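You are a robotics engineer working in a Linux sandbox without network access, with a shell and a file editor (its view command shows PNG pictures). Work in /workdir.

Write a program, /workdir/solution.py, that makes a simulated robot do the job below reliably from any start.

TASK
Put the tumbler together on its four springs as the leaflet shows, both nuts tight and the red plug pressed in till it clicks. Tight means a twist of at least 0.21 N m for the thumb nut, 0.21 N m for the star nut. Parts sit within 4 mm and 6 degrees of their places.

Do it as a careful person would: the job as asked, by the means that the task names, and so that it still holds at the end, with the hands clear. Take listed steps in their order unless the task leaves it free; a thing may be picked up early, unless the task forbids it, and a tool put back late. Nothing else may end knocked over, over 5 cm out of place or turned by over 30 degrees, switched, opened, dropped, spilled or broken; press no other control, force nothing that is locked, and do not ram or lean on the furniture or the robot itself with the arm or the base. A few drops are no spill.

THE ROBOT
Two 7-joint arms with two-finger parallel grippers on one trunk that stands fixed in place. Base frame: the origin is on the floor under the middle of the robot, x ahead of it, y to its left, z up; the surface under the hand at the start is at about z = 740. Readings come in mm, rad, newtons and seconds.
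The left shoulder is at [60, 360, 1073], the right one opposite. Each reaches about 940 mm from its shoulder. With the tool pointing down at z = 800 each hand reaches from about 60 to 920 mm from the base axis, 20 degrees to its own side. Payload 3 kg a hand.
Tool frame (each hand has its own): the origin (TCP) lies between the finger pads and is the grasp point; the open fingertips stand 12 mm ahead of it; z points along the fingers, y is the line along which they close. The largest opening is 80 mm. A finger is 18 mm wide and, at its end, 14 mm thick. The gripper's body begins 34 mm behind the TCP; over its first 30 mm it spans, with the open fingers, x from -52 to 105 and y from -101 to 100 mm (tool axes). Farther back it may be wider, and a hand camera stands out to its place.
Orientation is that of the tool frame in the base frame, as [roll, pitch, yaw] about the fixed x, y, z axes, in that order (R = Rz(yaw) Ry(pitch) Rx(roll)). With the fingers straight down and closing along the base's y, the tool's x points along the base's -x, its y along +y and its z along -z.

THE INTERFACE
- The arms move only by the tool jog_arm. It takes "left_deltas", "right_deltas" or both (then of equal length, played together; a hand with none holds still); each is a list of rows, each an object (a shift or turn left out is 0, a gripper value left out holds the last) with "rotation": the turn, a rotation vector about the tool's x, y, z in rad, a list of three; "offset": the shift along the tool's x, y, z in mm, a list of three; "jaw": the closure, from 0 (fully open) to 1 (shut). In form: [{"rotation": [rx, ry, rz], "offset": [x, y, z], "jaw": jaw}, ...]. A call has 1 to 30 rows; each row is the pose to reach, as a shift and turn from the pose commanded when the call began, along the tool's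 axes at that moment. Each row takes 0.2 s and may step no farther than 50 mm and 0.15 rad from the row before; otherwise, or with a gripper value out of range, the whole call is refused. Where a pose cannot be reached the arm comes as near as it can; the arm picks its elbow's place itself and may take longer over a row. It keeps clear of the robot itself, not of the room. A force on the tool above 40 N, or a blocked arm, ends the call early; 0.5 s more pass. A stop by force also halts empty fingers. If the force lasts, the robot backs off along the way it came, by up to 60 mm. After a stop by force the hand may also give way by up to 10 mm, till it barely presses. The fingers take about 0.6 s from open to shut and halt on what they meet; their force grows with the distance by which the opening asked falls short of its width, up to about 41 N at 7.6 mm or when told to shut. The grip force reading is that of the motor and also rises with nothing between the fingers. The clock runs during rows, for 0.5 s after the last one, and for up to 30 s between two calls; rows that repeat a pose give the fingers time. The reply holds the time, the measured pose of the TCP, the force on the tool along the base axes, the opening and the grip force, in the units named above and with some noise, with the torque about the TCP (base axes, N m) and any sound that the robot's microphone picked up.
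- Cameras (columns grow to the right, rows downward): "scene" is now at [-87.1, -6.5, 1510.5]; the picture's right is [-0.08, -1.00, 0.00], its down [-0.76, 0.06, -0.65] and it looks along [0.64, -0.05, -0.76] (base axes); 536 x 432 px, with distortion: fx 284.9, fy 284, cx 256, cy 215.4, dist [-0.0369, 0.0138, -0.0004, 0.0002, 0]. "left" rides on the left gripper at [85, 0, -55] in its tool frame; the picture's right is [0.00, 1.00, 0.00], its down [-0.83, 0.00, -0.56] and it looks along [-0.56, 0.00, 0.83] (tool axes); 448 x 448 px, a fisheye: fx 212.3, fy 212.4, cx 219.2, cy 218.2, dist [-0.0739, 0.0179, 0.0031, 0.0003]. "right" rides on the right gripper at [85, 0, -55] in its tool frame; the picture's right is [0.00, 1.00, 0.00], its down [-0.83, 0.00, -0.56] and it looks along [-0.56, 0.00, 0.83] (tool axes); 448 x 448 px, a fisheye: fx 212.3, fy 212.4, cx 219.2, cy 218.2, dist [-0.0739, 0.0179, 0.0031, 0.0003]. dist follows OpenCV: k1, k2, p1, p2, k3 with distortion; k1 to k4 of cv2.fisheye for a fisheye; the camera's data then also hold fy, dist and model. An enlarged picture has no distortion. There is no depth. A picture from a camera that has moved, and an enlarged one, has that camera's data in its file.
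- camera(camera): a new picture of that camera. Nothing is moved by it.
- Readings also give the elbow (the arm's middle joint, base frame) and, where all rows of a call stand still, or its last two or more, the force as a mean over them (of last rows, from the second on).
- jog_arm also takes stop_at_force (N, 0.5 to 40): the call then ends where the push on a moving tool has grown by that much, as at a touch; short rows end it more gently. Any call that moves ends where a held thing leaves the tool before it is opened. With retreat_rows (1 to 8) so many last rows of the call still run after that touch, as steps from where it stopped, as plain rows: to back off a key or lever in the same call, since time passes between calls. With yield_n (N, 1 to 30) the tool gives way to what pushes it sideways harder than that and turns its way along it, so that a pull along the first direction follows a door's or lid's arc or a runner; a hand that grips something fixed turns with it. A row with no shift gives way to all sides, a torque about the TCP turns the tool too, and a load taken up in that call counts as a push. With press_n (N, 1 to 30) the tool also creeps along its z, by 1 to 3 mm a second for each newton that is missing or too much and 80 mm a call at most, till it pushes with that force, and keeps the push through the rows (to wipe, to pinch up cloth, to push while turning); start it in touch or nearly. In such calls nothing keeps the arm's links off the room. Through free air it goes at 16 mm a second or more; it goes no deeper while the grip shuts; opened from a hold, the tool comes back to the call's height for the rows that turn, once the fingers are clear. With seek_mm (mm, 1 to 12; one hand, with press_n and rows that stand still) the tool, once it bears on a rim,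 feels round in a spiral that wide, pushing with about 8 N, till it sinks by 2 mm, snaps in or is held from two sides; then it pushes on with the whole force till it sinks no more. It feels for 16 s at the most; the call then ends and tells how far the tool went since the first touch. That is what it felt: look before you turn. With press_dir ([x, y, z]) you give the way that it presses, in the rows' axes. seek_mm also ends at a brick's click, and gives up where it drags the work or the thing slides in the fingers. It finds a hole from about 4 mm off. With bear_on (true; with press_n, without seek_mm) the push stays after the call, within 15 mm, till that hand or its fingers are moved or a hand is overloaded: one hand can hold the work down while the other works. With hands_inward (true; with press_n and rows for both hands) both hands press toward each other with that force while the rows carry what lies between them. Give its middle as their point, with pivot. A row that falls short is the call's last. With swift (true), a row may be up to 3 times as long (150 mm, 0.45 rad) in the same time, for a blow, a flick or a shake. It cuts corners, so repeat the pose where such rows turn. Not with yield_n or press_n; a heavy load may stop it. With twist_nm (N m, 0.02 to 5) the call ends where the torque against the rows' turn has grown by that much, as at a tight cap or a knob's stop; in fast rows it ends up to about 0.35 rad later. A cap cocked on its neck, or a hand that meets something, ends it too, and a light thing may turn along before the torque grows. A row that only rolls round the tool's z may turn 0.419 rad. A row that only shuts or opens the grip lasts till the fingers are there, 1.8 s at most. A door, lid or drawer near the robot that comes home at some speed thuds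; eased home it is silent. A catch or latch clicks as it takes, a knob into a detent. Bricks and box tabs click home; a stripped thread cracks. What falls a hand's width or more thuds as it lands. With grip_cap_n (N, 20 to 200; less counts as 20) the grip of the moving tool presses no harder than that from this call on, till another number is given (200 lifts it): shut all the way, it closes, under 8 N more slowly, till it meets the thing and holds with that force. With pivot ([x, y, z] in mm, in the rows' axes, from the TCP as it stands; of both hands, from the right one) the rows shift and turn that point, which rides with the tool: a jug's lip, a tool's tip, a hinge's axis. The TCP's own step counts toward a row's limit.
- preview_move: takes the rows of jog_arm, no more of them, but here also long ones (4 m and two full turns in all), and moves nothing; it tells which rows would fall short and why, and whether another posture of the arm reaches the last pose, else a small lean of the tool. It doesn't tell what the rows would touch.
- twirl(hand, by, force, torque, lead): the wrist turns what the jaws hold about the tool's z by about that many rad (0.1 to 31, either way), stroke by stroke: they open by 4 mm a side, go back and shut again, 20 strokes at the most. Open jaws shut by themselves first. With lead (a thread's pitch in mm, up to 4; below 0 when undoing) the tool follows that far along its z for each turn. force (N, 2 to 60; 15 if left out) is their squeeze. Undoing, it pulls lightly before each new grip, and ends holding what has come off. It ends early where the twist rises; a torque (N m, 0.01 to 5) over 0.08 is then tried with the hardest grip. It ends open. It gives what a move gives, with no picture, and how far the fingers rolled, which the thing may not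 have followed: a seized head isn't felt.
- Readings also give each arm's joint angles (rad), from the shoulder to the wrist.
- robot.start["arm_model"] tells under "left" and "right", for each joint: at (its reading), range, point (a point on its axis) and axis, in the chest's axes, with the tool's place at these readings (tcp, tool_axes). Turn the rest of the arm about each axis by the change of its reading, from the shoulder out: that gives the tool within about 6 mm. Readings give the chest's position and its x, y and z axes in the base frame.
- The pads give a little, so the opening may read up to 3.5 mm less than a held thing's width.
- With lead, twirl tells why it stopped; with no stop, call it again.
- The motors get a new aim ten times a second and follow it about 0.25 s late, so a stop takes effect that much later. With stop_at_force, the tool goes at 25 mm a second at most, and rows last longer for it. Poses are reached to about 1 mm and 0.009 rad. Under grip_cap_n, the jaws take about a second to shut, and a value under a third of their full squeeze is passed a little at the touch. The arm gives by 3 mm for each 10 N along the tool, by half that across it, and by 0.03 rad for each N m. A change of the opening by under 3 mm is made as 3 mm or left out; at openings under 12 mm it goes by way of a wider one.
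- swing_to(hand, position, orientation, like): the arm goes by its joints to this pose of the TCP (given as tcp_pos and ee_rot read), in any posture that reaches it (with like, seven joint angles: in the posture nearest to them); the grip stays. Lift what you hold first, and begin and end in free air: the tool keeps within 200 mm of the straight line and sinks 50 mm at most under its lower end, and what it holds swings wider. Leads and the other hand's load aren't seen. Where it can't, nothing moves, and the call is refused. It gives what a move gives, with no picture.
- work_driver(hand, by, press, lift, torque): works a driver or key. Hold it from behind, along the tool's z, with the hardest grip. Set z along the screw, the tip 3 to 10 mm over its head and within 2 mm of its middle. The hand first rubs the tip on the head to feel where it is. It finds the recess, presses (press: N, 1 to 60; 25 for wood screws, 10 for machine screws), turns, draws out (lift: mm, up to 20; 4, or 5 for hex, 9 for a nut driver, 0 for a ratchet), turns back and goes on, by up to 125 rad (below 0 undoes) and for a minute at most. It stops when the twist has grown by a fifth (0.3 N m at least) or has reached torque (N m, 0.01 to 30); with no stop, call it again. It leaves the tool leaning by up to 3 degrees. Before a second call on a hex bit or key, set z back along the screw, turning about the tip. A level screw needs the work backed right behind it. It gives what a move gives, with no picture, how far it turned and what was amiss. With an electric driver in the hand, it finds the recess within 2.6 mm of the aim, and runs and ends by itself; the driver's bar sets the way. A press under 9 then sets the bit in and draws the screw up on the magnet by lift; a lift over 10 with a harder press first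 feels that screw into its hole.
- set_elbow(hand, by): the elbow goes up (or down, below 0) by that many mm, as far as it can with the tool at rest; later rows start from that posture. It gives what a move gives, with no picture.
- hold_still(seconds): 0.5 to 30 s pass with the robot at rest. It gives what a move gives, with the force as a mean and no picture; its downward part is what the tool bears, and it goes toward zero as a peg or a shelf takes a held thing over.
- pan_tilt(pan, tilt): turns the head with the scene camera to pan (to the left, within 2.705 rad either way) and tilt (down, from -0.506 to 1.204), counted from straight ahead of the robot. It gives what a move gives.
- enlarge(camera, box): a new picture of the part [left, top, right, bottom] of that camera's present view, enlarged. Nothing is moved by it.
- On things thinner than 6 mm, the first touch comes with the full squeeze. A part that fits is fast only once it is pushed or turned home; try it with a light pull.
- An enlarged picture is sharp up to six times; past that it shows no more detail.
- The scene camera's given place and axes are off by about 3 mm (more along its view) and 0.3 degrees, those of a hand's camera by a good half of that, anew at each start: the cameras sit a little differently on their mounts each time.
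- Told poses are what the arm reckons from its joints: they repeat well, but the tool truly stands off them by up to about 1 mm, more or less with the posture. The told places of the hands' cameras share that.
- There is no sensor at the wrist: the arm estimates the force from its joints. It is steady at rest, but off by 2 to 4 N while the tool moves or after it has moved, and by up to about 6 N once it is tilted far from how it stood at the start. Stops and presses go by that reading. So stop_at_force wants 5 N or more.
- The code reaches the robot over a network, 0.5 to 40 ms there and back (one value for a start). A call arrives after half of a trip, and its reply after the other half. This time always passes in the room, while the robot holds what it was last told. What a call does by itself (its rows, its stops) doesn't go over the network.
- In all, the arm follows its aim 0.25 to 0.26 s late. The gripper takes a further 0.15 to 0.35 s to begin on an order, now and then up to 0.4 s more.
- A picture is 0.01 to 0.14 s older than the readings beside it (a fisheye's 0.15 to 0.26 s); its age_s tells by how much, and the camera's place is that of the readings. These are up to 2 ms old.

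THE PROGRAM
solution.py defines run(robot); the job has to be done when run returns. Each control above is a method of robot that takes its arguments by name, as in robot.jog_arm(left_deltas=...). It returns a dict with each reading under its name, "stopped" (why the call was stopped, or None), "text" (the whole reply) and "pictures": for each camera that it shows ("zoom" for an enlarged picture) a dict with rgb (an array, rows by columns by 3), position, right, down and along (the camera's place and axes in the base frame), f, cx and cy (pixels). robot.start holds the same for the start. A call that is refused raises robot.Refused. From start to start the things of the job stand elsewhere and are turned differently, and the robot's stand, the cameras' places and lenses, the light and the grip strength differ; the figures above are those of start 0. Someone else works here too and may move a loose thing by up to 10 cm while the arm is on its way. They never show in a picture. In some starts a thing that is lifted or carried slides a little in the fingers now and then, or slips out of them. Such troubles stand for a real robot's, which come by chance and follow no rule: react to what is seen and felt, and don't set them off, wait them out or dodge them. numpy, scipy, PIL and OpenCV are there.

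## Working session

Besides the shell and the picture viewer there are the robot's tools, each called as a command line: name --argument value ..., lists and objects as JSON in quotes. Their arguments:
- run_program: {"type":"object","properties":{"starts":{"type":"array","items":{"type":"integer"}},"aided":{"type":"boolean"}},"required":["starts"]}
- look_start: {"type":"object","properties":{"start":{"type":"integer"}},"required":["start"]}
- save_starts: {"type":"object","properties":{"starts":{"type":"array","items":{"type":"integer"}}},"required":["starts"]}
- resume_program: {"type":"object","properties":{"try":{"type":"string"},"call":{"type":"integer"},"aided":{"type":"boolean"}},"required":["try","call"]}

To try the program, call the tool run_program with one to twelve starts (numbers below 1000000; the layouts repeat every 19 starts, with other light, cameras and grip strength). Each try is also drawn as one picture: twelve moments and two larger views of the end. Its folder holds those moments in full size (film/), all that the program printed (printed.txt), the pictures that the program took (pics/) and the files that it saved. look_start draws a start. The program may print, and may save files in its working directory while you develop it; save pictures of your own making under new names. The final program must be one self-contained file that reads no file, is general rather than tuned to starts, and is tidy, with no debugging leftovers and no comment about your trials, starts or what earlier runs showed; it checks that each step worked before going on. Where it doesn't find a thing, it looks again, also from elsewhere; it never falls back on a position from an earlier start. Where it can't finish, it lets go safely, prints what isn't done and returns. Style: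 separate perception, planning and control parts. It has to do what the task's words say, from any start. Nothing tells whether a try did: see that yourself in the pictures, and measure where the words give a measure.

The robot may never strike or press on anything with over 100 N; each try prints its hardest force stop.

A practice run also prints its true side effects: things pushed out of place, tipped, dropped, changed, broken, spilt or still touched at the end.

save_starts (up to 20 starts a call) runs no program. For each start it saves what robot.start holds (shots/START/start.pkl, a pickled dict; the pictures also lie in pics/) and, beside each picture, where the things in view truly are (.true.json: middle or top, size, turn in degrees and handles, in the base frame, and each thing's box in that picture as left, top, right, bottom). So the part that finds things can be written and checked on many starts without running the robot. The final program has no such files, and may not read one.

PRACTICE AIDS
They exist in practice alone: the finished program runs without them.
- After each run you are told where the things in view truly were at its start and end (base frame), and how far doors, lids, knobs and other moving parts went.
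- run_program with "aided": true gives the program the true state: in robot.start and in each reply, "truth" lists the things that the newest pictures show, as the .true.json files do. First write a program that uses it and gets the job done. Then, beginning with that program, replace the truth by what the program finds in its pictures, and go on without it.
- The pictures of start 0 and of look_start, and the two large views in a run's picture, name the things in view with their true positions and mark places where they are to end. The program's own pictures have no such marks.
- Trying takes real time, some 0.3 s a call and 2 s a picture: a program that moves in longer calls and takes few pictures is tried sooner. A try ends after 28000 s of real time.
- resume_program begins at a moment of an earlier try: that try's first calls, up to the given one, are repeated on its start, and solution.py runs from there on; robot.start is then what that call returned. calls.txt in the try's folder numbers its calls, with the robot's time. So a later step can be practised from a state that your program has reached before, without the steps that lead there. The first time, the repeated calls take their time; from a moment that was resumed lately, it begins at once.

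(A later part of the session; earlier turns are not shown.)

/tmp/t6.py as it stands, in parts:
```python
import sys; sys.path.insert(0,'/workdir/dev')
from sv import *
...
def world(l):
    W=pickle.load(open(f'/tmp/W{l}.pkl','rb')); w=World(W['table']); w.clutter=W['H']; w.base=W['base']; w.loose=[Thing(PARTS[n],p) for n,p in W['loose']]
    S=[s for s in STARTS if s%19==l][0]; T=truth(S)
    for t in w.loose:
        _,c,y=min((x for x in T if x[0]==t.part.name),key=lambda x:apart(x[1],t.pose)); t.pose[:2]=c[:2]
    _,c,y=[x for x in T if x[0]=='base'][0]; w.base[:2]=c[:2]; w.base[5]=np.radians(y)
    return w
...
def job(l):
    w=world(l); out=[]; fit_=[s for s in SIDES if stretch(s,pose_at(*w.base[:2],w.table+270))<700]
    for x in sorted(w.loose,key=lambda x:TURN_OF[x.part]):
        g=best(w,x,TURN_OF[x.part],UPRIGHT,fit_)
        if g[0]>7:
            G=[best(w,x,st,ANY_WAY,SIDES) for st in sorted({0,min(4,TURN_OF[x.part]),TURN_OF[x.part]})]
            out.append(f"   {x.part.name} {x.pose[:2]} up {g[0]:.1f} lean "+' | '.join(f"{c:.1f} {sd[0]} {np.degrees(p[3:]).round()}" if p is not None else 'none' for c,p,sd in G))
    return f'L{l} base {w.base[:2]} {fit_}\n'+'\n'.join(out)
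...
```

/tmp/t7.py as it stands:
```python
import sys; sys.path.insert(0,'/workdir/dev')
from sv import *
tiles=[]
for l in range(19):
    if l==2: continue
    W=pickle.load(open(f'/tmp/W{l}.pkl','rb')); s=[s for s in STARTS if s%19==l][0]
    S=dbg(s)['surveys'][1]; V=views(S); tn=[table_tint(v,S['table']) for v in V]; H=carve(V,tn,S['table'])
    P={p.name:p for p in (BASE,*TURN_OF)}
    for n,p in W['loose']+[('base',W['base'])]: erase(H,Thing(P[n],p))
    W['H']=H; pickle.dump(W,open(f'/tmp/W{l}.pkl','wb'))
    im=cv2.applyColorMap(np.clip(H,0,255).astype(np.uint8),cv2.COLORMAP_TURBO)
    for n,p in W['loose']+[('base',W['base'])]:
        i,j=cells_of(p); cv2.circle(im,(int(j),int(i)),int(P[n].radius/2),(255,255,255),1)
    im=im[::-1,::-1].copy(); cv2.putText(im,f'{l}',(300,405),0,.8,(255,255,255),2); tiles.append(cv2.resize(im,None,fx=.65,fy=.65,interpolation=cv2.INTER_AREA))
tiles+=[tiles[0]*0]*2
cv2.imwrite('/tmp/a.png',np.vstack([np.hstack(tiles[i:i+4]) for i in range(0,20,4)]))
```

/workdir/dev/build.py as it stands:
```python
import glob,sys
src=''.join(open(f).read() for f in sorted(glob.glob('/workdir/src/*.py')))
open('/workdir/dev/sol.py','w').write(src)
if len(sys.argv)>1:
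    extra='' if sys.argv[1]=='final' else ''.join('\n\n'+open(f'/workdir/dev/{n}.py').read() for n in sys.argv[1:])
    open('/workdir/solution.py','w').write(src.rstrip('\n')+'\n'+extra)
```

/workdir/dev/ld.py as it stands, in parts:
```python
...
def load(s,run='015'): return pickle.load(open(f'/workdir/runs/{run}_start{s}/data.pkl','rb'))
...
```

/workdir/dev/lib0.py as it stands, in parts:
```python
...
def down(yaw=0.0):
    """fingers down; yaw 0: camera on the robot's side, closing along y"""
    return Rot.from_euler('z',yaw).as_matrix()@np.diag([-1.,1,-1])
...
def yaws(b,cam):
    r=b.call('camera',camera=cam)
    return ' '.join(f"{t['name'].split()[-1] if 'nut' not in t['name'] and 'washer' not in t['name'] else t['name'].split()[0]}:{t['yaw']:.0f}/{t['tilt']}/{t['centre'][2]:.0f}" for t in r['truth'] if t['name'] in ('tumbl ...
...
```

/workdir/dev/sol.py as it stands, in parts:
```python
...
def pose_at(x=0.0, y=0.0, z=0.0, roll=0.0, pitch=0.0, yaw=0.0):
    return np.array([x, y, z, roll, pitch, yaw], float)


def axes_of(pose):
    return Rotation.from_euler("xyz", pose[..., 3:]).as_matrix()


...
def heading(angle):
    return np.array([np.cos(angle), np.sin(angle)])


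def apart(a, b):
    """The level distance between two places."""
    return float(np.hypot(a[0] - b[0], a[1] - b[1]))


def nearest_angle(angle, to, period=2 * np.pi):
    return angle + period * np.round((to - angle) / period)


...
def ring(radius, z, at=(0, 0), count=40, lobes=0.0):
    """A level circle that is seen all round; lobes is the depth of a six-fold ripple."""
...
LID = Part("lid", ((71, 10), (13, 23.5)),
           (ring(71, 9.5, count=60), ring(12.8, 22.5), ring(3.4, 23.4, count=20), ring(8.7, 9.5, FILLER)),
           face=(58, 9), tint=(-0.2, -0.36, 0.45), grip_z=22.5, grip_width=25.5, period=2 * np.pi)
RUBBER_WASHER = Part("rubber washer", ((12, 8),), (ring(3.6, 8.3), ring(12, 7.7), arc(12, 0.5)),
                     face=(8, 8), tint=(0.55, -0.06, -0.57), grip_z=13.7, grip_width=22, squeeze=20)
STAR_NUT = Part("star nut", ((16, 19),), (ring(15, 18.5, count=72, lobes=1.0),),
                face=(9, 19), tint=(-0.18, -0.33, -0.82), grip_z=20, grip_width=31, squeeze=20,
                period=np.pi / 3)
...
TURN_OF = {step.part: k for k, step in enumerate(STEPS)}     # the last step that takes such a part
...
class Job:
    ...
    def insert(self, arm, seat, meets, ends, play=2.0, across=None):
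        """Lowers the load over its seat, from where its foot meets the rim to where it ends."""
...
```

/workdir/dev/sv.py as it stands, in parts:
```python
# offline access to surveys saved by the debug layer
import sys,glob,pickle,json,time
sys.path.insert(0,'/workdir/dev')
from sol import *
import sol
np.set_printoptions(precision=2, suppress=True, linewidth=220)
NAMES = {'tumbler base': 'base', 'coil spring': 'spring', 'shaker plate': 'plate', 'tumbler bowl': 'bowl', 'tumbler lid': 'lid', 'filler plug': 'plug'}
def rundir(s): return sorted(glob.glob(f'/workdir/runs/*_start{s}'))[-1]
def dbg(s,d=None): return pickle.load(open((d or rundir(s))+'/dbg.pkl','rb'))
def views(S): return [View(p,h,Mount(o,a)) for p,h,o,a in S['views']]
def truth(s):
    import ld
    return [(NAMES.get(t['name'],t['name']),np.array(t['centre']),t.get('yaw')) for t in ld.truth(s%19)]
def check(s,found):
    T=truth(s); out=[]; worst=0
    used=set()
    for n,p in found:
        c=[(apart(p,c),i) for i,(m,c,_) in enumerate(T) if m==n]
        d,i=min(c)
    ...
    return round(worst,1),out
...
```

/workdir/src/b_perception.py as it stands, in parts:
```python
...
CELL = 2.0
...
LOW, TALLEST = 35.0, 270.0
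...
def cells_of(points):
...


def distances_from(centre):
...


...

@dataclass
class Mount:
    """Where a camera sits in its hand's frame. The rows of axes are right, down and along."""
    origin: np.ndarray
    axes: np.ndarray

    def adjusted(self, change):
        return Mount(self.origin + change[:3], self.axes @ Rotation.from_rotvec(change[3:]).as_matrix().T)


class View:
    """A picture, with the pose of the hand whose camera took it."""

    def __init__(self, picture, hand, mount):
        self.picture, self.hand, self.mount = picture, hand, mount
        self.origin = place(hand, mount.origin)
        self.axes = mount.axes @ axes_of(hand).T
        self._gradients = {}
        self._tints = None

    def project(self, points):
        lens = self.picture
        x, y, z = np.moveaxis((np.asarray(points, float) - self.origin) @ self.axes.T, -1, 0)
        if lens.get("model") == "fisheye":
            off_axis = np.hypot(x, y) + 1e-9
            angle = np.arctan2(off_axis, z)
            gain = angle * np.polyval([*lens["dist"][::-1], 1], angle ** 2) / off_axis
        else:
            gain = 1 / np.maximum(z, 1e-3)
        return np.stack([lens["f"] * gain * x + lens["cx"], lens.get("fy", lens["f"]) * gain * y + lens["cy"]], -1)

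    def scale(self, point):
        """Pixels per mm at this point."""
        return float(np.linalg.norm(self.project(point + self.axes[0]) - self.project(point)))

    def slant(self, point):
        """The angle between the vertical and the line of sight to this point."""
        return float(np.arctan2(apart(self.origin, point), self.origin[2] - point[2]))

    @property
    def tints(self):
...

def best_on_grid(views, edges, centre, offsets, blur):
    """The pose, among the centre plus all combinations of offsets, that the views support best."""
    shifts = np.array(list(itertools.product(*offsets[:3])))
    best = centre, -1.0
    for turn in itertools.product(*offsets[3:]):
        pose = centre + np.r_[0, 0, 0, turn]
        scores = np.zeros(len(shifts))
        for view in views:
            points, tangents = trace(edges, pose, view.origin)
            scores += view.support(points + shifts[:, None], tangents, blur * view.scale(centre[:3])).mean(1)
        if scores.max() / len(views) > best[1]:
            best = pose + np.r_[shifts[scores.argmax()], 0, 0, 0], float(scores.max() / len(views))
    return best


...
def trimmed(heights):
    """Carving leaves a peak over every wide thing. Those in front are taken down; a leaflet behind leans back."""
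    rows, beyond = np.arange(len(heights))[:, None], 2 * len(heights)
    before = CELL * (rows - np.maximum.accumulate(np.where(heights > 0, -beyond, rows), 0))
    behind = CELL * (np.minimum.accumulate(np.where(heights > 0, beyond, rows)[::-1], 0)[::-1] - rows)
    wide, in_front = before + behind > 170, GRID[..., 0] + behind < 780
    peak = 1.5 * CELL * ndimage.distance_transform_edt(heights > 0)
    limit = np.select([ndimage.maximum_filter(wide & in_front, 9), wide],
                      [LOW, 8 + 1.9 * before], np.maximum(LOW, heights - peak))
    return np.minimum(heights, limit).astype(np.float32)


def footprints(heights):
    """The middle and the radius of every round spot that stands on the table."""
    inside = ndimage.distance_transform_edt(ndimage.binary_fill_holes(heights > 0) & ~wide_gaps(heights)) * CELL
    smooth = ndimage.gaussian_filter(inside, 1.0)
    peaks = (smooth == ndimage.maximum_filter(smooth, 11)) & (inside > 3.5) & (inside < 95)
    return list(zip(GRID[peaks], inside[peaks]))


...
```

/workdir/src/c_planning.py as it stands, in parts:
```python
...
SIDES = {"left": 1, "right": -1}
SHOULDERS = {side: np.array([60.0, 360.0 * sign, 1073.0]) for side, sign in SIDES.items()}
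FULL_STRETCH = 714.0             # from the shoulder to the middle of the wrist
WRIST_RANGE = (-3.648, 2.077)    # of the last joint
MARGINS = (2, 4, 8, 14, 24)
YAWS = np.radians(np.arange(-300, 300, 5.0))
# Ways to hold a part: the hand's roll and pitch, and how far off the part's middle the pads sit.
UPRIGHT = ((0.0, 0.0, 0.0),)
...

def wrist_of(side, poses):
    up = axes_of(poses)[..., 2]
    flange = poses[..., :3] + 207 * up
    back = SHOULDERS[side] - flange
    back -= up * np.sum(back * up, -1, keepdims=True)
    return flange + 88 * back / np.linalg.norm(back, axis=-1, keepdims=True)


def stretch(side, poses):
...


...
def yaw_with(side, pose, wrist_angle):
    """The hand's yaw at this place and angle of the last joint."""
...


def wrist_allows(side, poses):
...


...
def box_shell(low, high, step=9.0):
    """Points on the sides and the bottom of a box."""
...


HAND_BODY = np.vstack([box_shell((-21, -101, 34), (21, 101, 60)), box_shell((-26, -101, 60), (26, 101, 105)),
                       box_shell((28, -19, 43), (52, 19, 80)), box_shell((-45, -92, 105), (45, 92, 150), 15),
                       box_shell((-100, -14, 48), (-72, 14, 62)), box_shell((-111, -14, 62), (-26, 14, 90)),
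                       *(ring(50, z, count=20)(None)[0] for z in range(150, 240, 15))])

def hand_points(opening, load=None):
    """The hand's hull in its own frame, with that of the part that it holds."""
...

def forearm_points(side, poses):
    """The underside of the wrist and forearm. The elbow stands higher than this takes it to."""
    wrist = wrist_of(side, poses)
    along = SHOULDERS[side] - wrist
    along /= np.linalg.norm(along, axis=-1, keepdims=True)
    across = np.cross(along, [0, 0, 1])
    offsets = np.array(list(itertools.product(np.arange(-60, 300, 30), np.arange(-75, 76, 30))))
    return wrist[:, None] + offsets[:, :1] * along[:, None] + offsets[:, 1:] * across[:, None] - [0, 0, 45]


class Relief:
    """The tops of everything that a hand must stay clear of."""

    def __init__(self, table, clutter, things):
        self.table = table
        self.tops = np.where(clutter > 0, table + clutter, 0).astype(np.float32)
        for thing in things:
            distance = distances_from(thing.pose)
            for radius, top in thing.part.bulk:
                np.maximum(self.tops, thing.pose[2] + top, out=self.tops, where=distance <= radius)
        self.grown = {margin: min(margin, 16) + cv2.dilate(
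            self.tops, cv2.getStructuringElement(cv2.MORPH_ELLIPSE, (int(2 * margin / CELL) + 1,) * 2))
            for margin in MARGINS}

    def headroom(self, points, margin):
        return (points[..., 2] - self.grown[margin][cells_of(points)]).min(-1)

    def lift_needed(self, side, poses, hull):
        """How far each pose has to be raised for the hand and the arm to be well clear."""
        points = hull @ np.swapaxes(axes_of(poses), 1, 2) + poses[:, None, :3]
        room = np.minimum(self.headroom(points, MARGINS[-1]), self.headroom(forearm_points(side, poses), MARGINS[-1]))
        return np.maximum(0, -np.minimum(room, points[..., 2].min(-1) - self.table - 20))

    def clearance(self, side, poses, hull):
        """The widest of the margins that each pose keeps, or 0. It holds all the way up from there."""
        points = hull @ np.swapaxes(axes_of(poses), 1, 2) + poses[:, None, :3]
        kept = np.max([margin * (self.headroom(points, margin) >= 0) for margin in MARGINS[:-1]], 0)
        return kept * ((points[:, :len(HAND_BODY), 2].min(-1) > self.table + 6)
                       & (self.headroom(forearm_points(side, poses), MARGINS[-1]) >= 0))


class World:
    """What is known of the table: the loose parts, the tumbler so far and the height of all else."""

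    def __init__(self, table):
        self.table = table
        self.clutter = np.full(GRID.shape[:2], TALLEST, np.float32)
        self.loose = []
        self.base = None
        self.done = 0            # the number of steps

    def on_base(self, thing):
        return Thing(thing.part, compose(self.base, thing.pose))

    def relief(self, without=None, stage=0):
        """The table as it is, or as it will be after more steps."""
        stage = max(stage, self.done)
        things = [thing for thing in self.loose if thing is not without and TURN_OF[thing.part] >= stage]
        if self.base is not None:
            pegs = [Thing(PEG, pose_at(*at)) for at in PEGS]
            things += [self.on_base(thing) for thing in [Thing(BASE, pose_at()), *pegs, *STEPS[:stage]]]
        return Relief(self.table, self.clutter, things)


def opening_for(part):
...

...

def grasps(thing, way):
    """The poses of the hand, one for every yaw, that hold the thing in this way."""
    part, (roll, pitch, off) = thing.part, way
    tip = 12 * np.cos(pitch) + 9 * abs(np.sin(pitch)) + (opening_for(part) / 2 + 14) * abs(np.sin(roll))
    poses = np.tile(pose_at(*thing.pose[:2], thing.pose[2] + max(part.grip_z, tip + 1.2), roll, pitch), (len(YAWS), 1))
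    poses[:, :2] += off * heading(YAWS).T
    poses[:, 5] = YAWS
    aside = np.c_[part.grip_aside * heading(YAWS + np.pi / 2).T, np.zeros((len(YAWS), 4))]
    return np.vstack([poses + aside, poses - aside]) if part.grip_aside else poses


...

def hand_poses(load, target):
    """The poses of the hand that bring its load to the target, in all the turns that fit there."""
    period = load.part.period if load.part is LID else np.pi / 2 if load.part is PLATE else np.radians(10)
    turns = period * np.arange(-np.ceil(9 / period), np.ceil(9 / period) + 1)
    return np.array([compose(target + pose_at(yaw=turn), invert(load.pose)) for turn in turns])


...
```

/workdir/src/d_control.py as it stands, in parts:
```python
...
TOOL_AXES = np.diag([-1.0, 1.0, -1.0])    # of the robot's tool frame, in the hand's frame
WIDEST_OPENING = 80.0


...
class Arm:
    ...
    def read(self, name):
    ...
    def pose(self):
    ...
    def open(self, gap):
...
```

View /tmp/a.png

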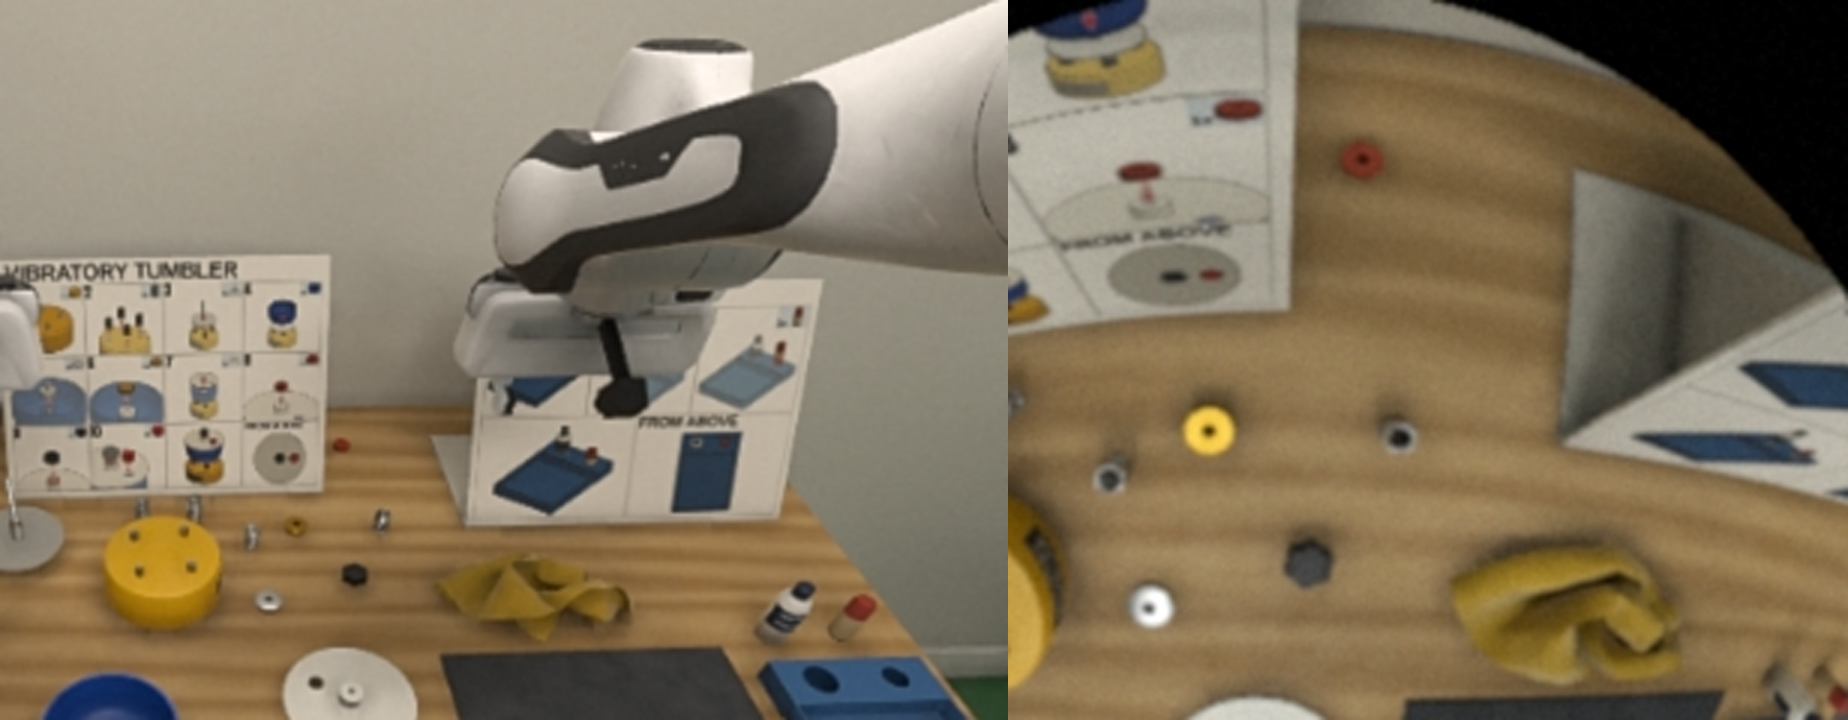

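```bash
cd /workdir; python - <<'EOF'
p='src/b_perception.py'; s=open(p).read()
old=s[s.index("    limit = np.select([ndimage"):s.index("def footprints")]
new='''    slope = np.minimum(8 + 1.9 * before, TALLEST)
    return np.select([ndimage.maximum_filter(wide & in_front, 9), wide & (before < 150), wide],
                     [np.minimum(heights, LOW), slope, heights],
                     np.clip(heights - peak, np.minimum(heights, LOW), None)).astype(np.float32)


'''
s=s.replace(old,new); open(p,'w').write(s)
p='src/c_planning.py'; s=open(p).read()
s=s.replace("box_shell((-45, -92, 105), (45, 92, 150), 15),","box_shell((-35, 20, 105), (35, 92, 150)),")
s=s.replace("""                       box_shell((-100, -14, 48), (-72, 14, 62)), box_shell((-111, -14, 62), (-26, 14, 90)),
                       *(ring(50, z, count=20)(None)[0] for z in range(150, 240, 15))])""","""                       box_shell((-100, -14, 48), (-72, 14, 83)), box_shell((-111, -14, 60), (-26, 14, 72)),
                       *(ring(46, z, count=28)(None)[0] for z in range(105, 240, 12))])""")
old=s[s.index("# Ways to hold"):s.index("def wrist_of")]
new='''# Ways to take a part: the hand's roll and pitch, and the TCP's place beside the part's middle. Where that
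# lies along the jaws' travel, the jaws open wider and one of them sweeps the part in.
UPRIGHT = ((0.0, 0.0, 0.0, 0.0),)
PITCHES = np.radians([0, -8, 8, -16, 16, -22, 24, -28, 32, 40])
LEANING = tuple(itertools.product(np.radians([0, -5, 5]), PITCHES, (0.0, -5.0, 5.0), (0.0,)))
SWEEPING = tuple(itertools.product((0.0,), PITCHES, (0.0, -5.0, 5.0), (-12.0, 12.0, -22.0, 22.0)))


'''
s=s.replace(old,new)
old=s[s.index("def grasps"):s.index("def hand_poses")]
new='''@dataclass
class Grasp:
    cost: float = np.inf
    side: str = None
    pose: np.ndarray = None
    opening: float = 0.0


def grasp_poses(thing, way):
    """The poses of the hand, one for every yaw, that take the thing in this way."""
    part, (roll, pitch, ahead, aside) = thing.part, way
    tip = 12 * np.cos(pitch) + 9 * abs(np.sin(pitch)) + (opening_for(part) / 2 + 10) * abs(np.sin(roll))
    z = thing.pose[2] + max(part.grip_z, tip + 1.2)
    return np.array([pose_at(*(thing.pose[:2] + ahead * heading(yaw) + (aside + rim) * heading(yaw + np.pi / 2)),
                             z, roll, pitch, yaw) for yaw in YAWS for rim in {part.grip_aside, -part.grip_aside}])


def plan_grasp(relief, thing, ways, yaws, goal=None):
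    """The best grasp with one of the hands; yaws tells for each of these how it is turned now.

    With a goal, the wrist must also be able to turn the part to it.
    """
    best = Grasp()
    for way, side in itertools.product(ways, yaws):
        opening = min(opening_for(thing.part) + 2 * abs(way[3]), WIDEST_OPENING)
        poses = grasp_poses(thing, way)
        length = stretch(side, poses)
        costs = (np.abs(way) @ [12, 2, 0.2, 0.1] + length / 300 + np.maximum(0, length - 690) / 10
                 + 0.1 * np.abs(poses[:, 5] - yaws[side]))
        usable = wrist_allows(side, poses) & (length < FULL_STRETCH) & (costs + 1 < best.cost)
        if goal is not None:
            landings = poses + (goal - thing.pose)
            landings[:, 5] = nearest_angle(landings[:, 5], yaw_with(side, goal, np.mean(WRIST_RANGE)))
            usable &= wrist_allows(side, landings - pose_at(yaw=0.1)) & wrist_allows(side, landings + pose_at(yaw=0.1))
        if usable.any() and opening / 2 - abs(way[3]) > thing.part.grip_width / 2 + 2.5:
            clearance = relief.clearance(side, poses[usable], hand_points(opening))
            costs = np.where(clearance > 0, costs[usable] + 14 / np.maximum(clearance, 1), np.inf)
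            if costs.min() < best.cost:
                best = Grasp(costs.min(), side, poses[usable][costs.argmin()], opening)
    return best


'''
s=s.replace(old,new).replace("MARGINS = (","WIDEST_OPENING = 80.0\nMARGINS = ("); open(p,'w').write(s)
p='src/d_control.py'; s=open(p).read(); s=s.replace("WIDEST_OPENING = 80.0\n",""); open(p,'w').write(s)
p='/tmp/t6.py'; s=open(p).read()
s=s.replace(s[s.index("def best"):s.index("def job")],'''def best(w,x,stage,ways,sides):
    return plan_grasp(w.relief(x,stage),x,ways,{s:0 for s in sides},w.base if x.part is LID and ways==UPRIGHT else None)
''').replace("g[0]","g.cost").replace("ANY_WAY","LEANING+(SWEEPING if x.part.height<20 else ())").replace('''f"{c:.1f} {sd[0]} {np.degrees(p[3:]).round()}" if p is not None else 'none' for c,p,sd in G''','''f"{g.cost:.1f} {g.side[0]} {np.degrees(g.pose[3:]).round()} {apart(g.pose,x.pose):.0f}" if g.side else 'none' for g in G''').replace("            out.append(","            if min(g.cost for g in G)>5 or G[-1].cost>5: out.append(")
open(p,'w').write(s)
EOF
python dev/build.py; python /tmp/t7.py; time python /tmp/t6.py
```

```text
L0 base [539. -16.] ['left', 'right']

L1 base [629. -15.] ['left', 'right']
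   rubber washer [ 896. -277.] up inf lean none | none | none
L3 base [690.  25.] ['left', 'right']
   spring [854.  78.] up inf lean 5.1 l [  0. -28. -25.] 0 | 5.1 l [  0. -28. -25.] 0
   thumb nut [837.  25.] up inf lean 11.0 l [   5.   16. -180.] 5 | 8.9 l [  0. -22. -30.] 22 | none
L4 base [612.  -7.] ['left', 'right']
   rubber washer [ 801. -339.] up inf lean 5.1 r [  0. -16. -80.] 12 | 5.1 r [  0. -16. -80.] 12 | 5.1 r [  0. -16. -80.] 12
   star nut [ 847. -279.] up inf lean none | none | none
L5 base [679.  74.] ['left', 'right']
   spring [846.  16.] up inf lean 6.6 l [   0.   32. -170.] 0 | 6.6 l [   0.   32. -170.] 0
   spring [793.  49.] up inf lean 6.4 l [   0.    8. -190.] 0 | 6.4 l [   0.    8. -190.] 0
L6 base [576.  53.] ['left', 'right']

L7 base [555.  89.] ['left', 'right']

L8 base [590.  25.] ['left', 'right']

L9 base [590. -75.] ['left', 'right']
   star nut [ 801. -423.] up inf lean 7.7 r [  0. -28. -70.] 5 | 7.7 r [  0. -28. -70.] 5 | 7.7 r [  0. -28. -70.] 5
L10 base [640. -75.] ['left', 'right']
   clamp washer [ 857. -347.] up inf lean 5.4 r [-5. -8. 35.] 0 | 5.4 r [-5. -8. 35.] 0 | 5.4 r [-5. -8. 35.] 0
   thumb nut [798. -49.] up inf lean 7.0 r [  0.  16. 145.] 22 | 7.0 r [  0.  16. 145.] 22 | none
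   star nut [ 797. -103.] up inf lean 5.5 r [  0. -16.  30.] 5 | 5.5 r [  0. -16.  30.] 5 | none
L11 base [685.  36.] ['left', 'right']
   spring [819.  73.] up inf lean 5.9 l [   0.   16. -190.] 5 | 5.9 l [   0.   16. -190.] 5
   star nut [796. -40.] up inf lean 6.0 r [ -5.   8. 180.] 0 | 6.0 r [ -5.   8. 180.] 0 | 6.6 r [ -5. -22. 100.] 0
L12 base [606. -46.] ['left', 'right']
   clamp washer [ 779. -369.] up inf lean 5.9 r [  0. -28. -70.] 5 | 5.9 r [  0. -28. -70.] 5 | 5.9 r [  0. -28. -70.] 5
   plug [ 568. -340.] up inf lean 5.2 r [  5.  24. 130.] 0 | 5.2 r [  5.  24. 130.] 0 | 5.2 r [ -5. -28. -50.] 0
L13 base [590.  25.] ['left', 'right']

L14 base [584. -42.] ['left', 'right']
   clamp washer [698. -29.] up inf lean 4.6 r [  0.  16. -30.] 0 | 4.8 l [   0.  -16. -135.] 0 | 5.8 l [   0.  -16. -135.] 5
L15 base [ 580. -130.] ['left', 'right']
   clamp washer [ 837. -428.] up inf lean 7.6 r [  0.  -8. -75.] 23 | 7.6 r [  0.  -8. -75.] 23 | 7.6 r [  0.  -8. -75.] 23
   plug [728. -73.] up inf lean 3.2 r [  0.   0. -25.] 0 | 3.2 r [  0.   0. -25.] 0 | 7.6 l [   0.   -8. -130.] 22
L16 base [ 594. -102.] ['left', 'right']
   rubber washer [753. -96.] up inf lean 4.9 r [  0.  24. 175.] 0 | 4.9 r [  0.  24. 175.] 0 | none
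L17 base [597. -19.] ['left', 'right']
   rubber washer [768. -47.] up inf lean 6.3 r [  0. -16.  20.] 0 | 5.4 l [   0.   32. -165.] 0 | none
L18 base [591.  45.] ['left', 'right']

real	0m52.880s
user	1m34.866s
sys	0m0.882s
```

```bash
cd /workdir; python - <<'EOF'
p='src/c_planning.py'; s=open(p).read()
old=s[s.index("def forearm_points"):s.index("class Relief")]
new='''def forearm_points(side, poses):
    """The underside of the wrist and forearm, which bulges inward. The elbow stands higher than this takes it to."""
    wrist = wrist_of(side, poses)
    along = SHOULDERS[side] - wrist
    along /= np.linalg.norm(along, axis=-1, keepdims=True)
    inward = np.cross([0, 0, SIDES[side]], along)
    back, aside = np.array(list(itertools.product([-55, -45, *range(-25, 300, 25)], np.linspace(-55, 125, 10)))).T
    points = wrist[:, None] + back[:, None] * along[:, None] + aside[:, None] * inward[:, None]
    points[..., 2] -= np.sqrt(55 ** 2 - np.minimum(back, 0) ** 2)
    return points


'''
s=s.replace(old,new).replace("& (self.headroom(forearm_points(side, poses), MARGINS[-1]) >= 0))","& (self.headroom(forearm_points(side, poses), MARGINS[-2]) >= 0))"); open(p,'w').write(s)
EOF
python dev/build.py; cat > /tmp/t10.py <<'EOF'
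import sys; sys.path.insert(0,'/workdir/dev'); sys.path.insert(0,'/tmp')
from t6 import *
print(forearm_points('right',pose_at(700,-360,760)[None])[0,[0,9,-1]],forearm_points('left',pose_at(700,360,760)[None])[0,[0,9,-1]])
for l,part in ((1,RUBBER_WASHER),(4,STAR_NUT)):
    w=world(l); x=[t for t in w.loose if t.part is part][0]; r=w.relief(x,TURN_OF[part]); out=[]
    dist=ndimage.distance_transform_edt(r.tops<w.table+60)*CELL
    for way in LEANING+SWEEPING:
        P=grasp_poses(x,way); P=P[wrist_allows('right',P)&(stretch('right',P)<714)]
        if not len(P): continue
        hull=hand_points(min(80,opening_for(part)+2*abs(way[3]))); pts=hull@np.swapaxes(axes_of(P),1,2)+P[:,None,:3]
        bad=pts[...,2]<r.grown[2][cells_of(pts)]
        fa=r.headroom(forearm_points('right',P),14)
        for p,b,f,q in zip(P,bad,fa,pts): out.append((b.sum(),np.degrees(p[3:]).round(),way[2:],round(f),hull[b].mean(0).round() if b.any() else None, round(q[:len(HAND_BODY),2].min()-w.table),round(stretch('right',p))))
    out.sort(key=lambda o:o[0]); print(l); [print(o) for o in out[:10]]
EOF
python /tmp/t10.py
```

```text
[[ 666.01 -414.01  956.63]
 [ 666.01 -237.24  956.63]
 [ 341.93 -237.24  963.86]] [[666.01 414.01 956.63]
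 [666.01 237.24 956.63]
 [341.93 237.24 963.86]]
1
(np.int64(3), array([ -5., -28.,  60.]), (-5.0, 0.0), -123, array([21., 83., 34.]), 13, 704)
(np.int64(3), array([  0., -22.,  70.]), (-5.0, 22.0), -43, array([52., 16., 45.]), 23, 713)
(np.int64(5), array([ -5., -28.,  65.]), (0.0, 0.0), -130, array([-13.,  15., 156.]), 13, 711)
(np.int64(6), array([  0., -22.,  60.]), (-5.0, 12.0), 79, array([31., 52., 40.]), 23, 712)
(np.int64(7), array([  0., -28.,  60.]), (-5.0, 12.0), -144, array([-17.,  -2., 177.]), 11, 706)
(np.int64(8), array([ -5., -22.,  60.]), (-5.0, 0.0), 75, array([19., 81., 36.]), 24, 710)
(np.int64(8), array([ -5., -28.,  65.]), (-5.0, 0.0), -146, array([-35., -28., 231.]), 13, 709)
(np.int64(8), array([  0., -28.,  65.]), (0.0, 12.0), -154, array([-28., -17., 208.]), 11, 714)
(np.int64(9), array([ -5., -28.,  60.]), (0.0, 0.0), 67, array([18., 81., 36.]), 13, 706)
(np.int64(9), array([ -5., -28.,  65.]), (5.0, 0.0), 70, array([23., 74., 37.]), 13, 713)
4
(np.int64(0), array([  0., -16.,  40.]), (-5.0, 0.0), 80, None, 39, 668)
(np.int64(0), array([  0., -16.,  45.]), (-5.0, 0.0), 81, None, 39, 671)
(np.int64(0), array([  0., -16.,  50.]), (-5.0, 0.0), 83, None, 39, 674)
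(np.int64(0), array([  0., -16.,  55.]), (-5.0, 0.0), 84, None, 39, 677)
(np.int64(0), array([  0., -16.,  60.]), (-5.0, 0.0), 88, None, 39, 681)
(np.int64(0), array([  0., -16.,  65.]), (-5.0, 0.0), 91, None, 39, 685)
(np.int64(0), array([  0., -22.,  45.]), (0.0, 0.0), 72, None, 27, 664)
(np.int64(0), array([  0., -22.,  50.]), (0.0, 0.0), 74, None, 27, 667)
(np.int64(0), array([  0., -22.,  55.]), (0.0, 0.0), 76, None, 27, 671)
(np.int64(0), array([  0., -22.,  60.]), (0.0, 0.0), 78, None, 27, 676)
```

```bash
cd /workdir; cat > /tmp/t11.py <<'EOF'
import sys; sys.path.insert(0,'/workdir/dev')
from sv import *
S=dbg(20)['surveys'][1]; V=views(S); K=4; tiles=[]
for v in (V[3],V[2],V[1]):
    x,y=np.meshgrid(np.arange(900,700,-1/K),np.arange(-170,-320 ,-1/K),indexing='ij')
    px=v.project(np.dstack([x,y,x*0+740])).astype(np.float32); im=cv2.remap(v.picture['rgb'],px[...,0],px[...,1],cv2.INTER_CUBIC); g=im.copy()
    for t in range(700,900,20): cv2.line(g,(0,(900-t)*K),(2000,(900-t)*K),(0,255,0)); cv2.putText(im,str(t),(0,(900-t)*K),0,.4,(255,0,0))
    for t in range(-320,-170,20): cv2.line(g,((-170-t)*K,0),((-170-t)*K,2000),(0,255,0)); cv2.putText(im,str(t),((-170-t)*K,10),0,.4,(255,0,0))
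    tiles.append(cv2.addWeighted(im,.75,g,.25,0)[200:620])
cv2.imwrite('/tmp/a.png',np.hstack(tiles)[...,::-1])
EOF
python /tmp/t11.py; grep -h -o 'leaflet[^;]*' runs/018_start20/*.txt | head -3; python -c "
import pickle
D=pickle.load(open('/workdir/runs/019_start28/dbg.pkl','rb'))
print([t for r in D['recs'] for t in r['truth'] if 'leaf' in t['name']][:1])
"
```

```text
[]
```

View /tmp/a.png

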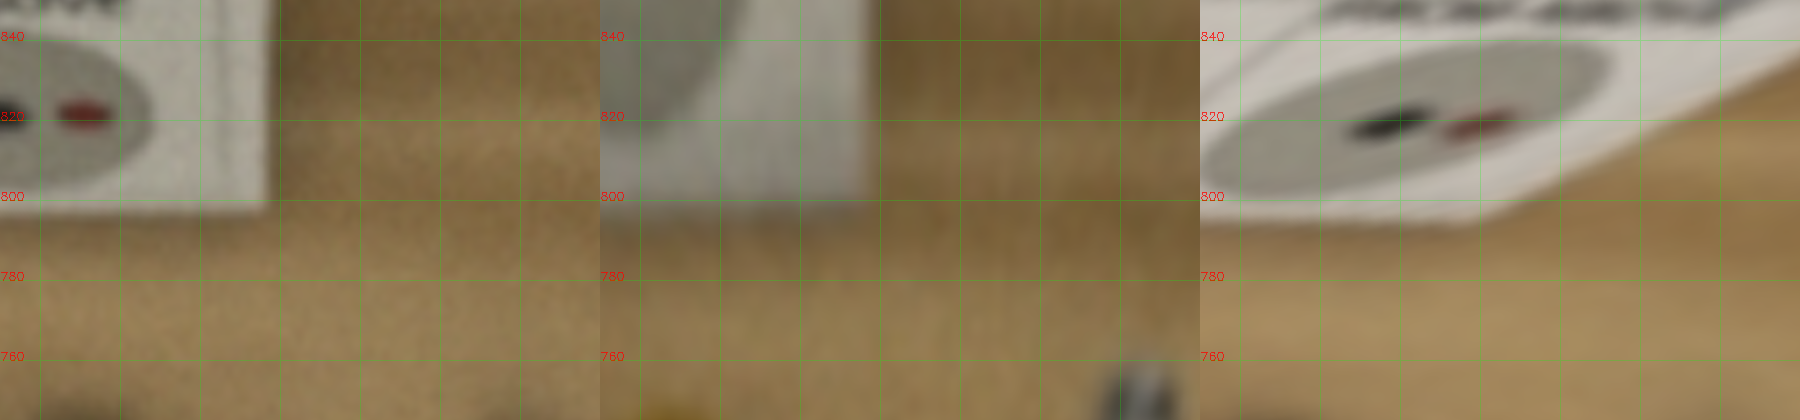

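```bash
cd /workdir; python - <<'EOF'
p='src/b_perception.py'; s=open(p).read()
s=s.replace("slope = np.minimum(8 + 1.9 * before, TALLEST)","slope = np.minimum(1.95 * before, TALLEST)"); open(p,'w').write(s)
p='src/c_planning.py'; s=open(p).read()
old=s[s.index("class Relief"):s.index("    def headroom")]
new='''class Relief:
    """The tops of everything that a hand must stay clear of. Like the carved clutter, all is a cell too large."""

    def __init__(self, table, clutter, things):
        self.table = table
        self.tops = np.where(clutter > 0, table + clutter, 0).astype(np.float32)
        for thing in things:
            distance = distances_from(thing.pose)
            for radius, top in thing.part.bulk:
                np.maximum(self.tops, thing.pose[2] + top + CELL, out=self.tops, where=distance <= radius + CELL)
        self.grown = {margin: min(margin - CELL, 14) + cv2.dilate(
            self.tops, cv2.getStructuringElement(cv2.MORPH_ELLIPSE, (int(2 * margin / CELL) - 1,) * 2))
            for margin in MARGINS}

'''
s=s.replace(old,new); open(p,'w').write(s)
EOF
python dev/build.py; python /tmp/t7.py;  python /tmp/t10.py | sed -n 7,13p; time python /tmp/t6.py | grep -v '^$' | grep -B1 -E 'none|[7-9]\.. [lr]'
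```

```text
(np.int64(1), array([ -5., -28.,  65.]), (0.0, 0.0), -58, array([-41., -20., 237.]), 13, 711)
(np.int64(1), array([  0., -22.,  70.]), (-5.0, 22.0), 92, array([52., 19., 43.]), 23, 713)
(np.int64(2), array([ -5., -22.,  60.]), (-5.0, 0.0), 77, array([21., 79., 34.]), 24, 710)
(np.int64(2), array([ -5., -28.,  60.]), (-5.0, 0.0), 70, array([21., 79., 34.]), 13, 704)
(np.int64(2), array([  0., -22.,  60.]), (-5.0, 12.0), 81, array([36., 42., 38.]), 23, 712)
(np.int64(2), array([  0., -28.,  60.]), (-5.0, 12.0), -142, array([-32., -32., 237.]), 11, 706)
(np.int64(4), array([ -5., -28.,  60.]), (0.0, 0.0), 69, array([21., 75., 36.]), 13, 706)
L1 base [629. -15.] ['left', 'right']
   rubber washer [ 896. -277.] up inf lean none | none | none
--
   clamp washer [788. -87.] up inf lean 3.7 r [ 0. -8. 85.] 0 | 3.7 r [ 0. -8. 85.] 0 | 5.3 r [  0. -22. 100.] 5
   thumb nut [837.  25.] up inf lean 11.0 l [   5.   16. -180.] 5 | 8.9 l [  0. -22. -30.] 22 | none
--
   clamp washer [ 857. -347.] up inf lean 5.1 r [  0. -16.  45.] 12 | 5.1 r [  0. -16.  45.] 12 | 5.1 r [  0. -16.  45.] 12
   thumb nut [798. -49.] up inf lean 6.8 r [  0.   8. 145.] 22 | 6.8 r [  0.   8. 145.] 22 | none
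   star nut [ 797. -103.] up inf lean 5.3 r [ 0. -8. 30.] 5 | 5.3 r [ 0. -8. 30.] 5 | none
L11 base [685.  36.] ['left', 'right']
   star nut [796. -40.] up inf lean 6.0 r [ -5.   8. 180.] 0 | 6.0 r [ -5.   8. 180.] 0 | none
--
L14 base [584. -42.] ['left', 'right']
   clamp washer [698. -29.] up inf lean 4.6 r [  0.  16. -30.] 0 | 4.7 l [ 0. 16. 45.] 0 | 8.7 l [   0.  -22. -150.] 23
L15 base [ 580. -130.] ['left', 'right']
   plug [728. -73.] up inf lean 3.2 r [  0.   0. -25.] 0 | 3.2 r [  0.   0. -25.] 0 | 8.2 l [   0.   -8. -140.] 22
L16 base [ 594. -102.] ['left', 'right']
   rubber washer [753. -96.] up inf lean 4.3 r [0. 8. 0.] 0 | 4.3 r [0. 8. 0.] 0 | none
L17 base [597. -19.] ['left', 'right']
   rubber washer [768. -47.] up inf lean 5.5 r [ 0. -8. 15.] 12 | 4.7 l [   0.   32. -175.] 0 | none
real	0m47.607s
user	1m27.563s
sys	0m1.067s
```

```bash
cd /workdir; python - <<'EOF'
p='src/c_planning.py'; s=open(p).read()
old=s[s.index("class Relief"):s.index("class World")]
new='''class Relief:
    """The tops of everything that a hand must stay clear of."""

    def __init__(self, table, clutter, things):
        self.table = table
        clutter = ndimage.minimum_filter(clutter, 3)     # carving makes everything a cell too wide
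        self.tops = np.where(clutter > 0, table + clutter, 0).astype(np.float32)
        for thing in things:
            distance = distances_from(thing.pose)
            for radius, top in thing.part.bulk:
                np.maximum(self.tops, thing.pose[2] + top, out=self.tops, where=distance <= radius + CELL / 2)
        self.grown = {margin: min(margin, 16) + cv2.dilate(
            self.tops, cv2.getStructuringElement(cv2.MORPH_ELLIPSE, (int(2 * margin / CELL) + 1,) * 2))
            for margin in MARGINS}

    def headroom(self, points, margin):
        return (points[..., 2] - self.grown[margin][cells_of(points)]).min(-1)

    def lift_needed(self, side, poses, hull):
        """How far each pose has to be raised for the hand and the arm to be well clear."""
        points = hull @ np.swapaxes(axes_of(poses), 1, 2) + poses[:, None, :3]
        room = np.minimum(self.headroom(points, MARGINS[-1]), self.headroom(forearm_points(side, poses), MARGINS[-1]))
        return np.maximum(0, -np.minimum(room, points[..., 2].min(-1) - self.table - 20))

    def tightness(self, side, poses, hull):
        """From 1 for a pose with room to spare to infinity for one that collides, there or on the way down."""
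        points = hull @ np.swapaxes(axes_of(poses), 1, 2) + poses[:, None, :3]
        free = ((points[:, :len(HAND_BODY), 2].min(-1) > self.table + 6)
                & (self.headroom(forearm_points(side, poses), 8) >= 0))
        tightness = np.full(len(poses), np.inf)
        for margin in MARGINS[:-1]:
            free[free] = self.headroom(points[free], margin) >= 0
            tightness[free] = 15 / (margin + 1)
        return tightness


'''
s=s.replace(old,new).replace("MARGINS = (2, 4, 8, 14, 24)","MARGINS = (0, 2, 4, 8, 14, 24)")
s=s.replace('''            clearance = relief.clearance(side, poses[usable], hand_points(opening))
            costs = np.where(clearance > 0, costs[usable] + 14 / np.maximum(clearance, 1), np.inf)
''','''            costs = costs[usable] + relief.tightness(side, poses[usable], hand_points(opening))
''')
open(p,'w').write(s)
EOF
python dev/build.py; time python /tmp/t6.py | grep -v '^$' | grep  -E 'none|([6-9]|[0-9][0-9])\.. [lr]|^L'
```

```text
L0 base [539. -16.] ['left', 'right']
L1 base [629. -15.] ['left', 'right']
   rubber washer [ 896. -277.] up inf lean 11.6 r [ -5. -28.  65.] 0 | 11.6 r [ -5. -28.  65.] 0 | 11.6 r [ -5. -28.  65.] 0
L3 base [690.  25.] ['left', 'right']
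   thumb nut [837.  25.] up inf lean 10.6 l [   5.   16. -175.] 5 | 8.8 l [  0. -22. -30.] 22 | none
L4 base [612.  -7.] ['left', 'right']
L5 base [679.  74.] ['left', 'right']
   spring [846.  16.] up inf lean 6.2 l [   0.   40. -175.] 0 | 6.6 l [   0.   32. -170.] 0
L6 base [576.  53.] ['left', 'right']
L7 base [555.  89.] ['left', 'right']
L8 base [590.  25.] ['left', 'right']
L9 base [590. -75.] ['left', 'right']
   star nut [ 801. -423.] up inf lean 6.0 r [  0. -28. -80.] 5 | 6.0 r [  0. -28. -80.] 5 | 6.0 r [  0. -28. -80.] 5
L10 base [640. -75.] ['left', 'right']
   thumb nut [798. -49.] up inf lean 6.7 r [  0.   8. 145.] 22 | 6.7 r [  0.   8. 145.] 22 | none
   star nut [ 797. -103.] up inf lean 5.6 r [ 0. -8. 35.] 0 | 5.6 r [ 0. -8. 35.] 0 | none
L11 base [685.  36.] ['left', 'right']
   star nut [796. -40.] up inf lean 5.9 r [ -5.   8. 180.] 0 | 5.9 r [ -5.   8. 180.] 0 | none
L12 base [606. -46.] ['left', 'right']
L13 base [590.  25.] ['left', 'right']
L14 base [584. -42.] ['left', 'right']
L15 base [ 580. -130.] ['left', 'right']
   plug [728. -73.] up inf lean 3.5 r [  0.   8. -30.] 0 | 3.5 r [  0.   8. -30.] 0 | 7.3 l [   0.   -8. -125.] 22
L16 base [ 594. -102.] ['left', 'right']
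   rubber washer [753. -96.] up inf lean 4.2 r [0. 8. 0.] 0 | 4.2 r [0. 8. 0.] 0 | 9.8 r [  0.   8. -25.] 13
L17 base [597. -19.] ['left', 'right']
   rubber washer [768. -47.] up inf lean 5.5 r [ 0. -8. 20.] 0 | 4.5 r [  0.  32. 175.] 0 | none
L18 base [591.  45.] ['left', 'right']
real	0m32.366s
user	0m56.342s
sys	0m1.189s
```

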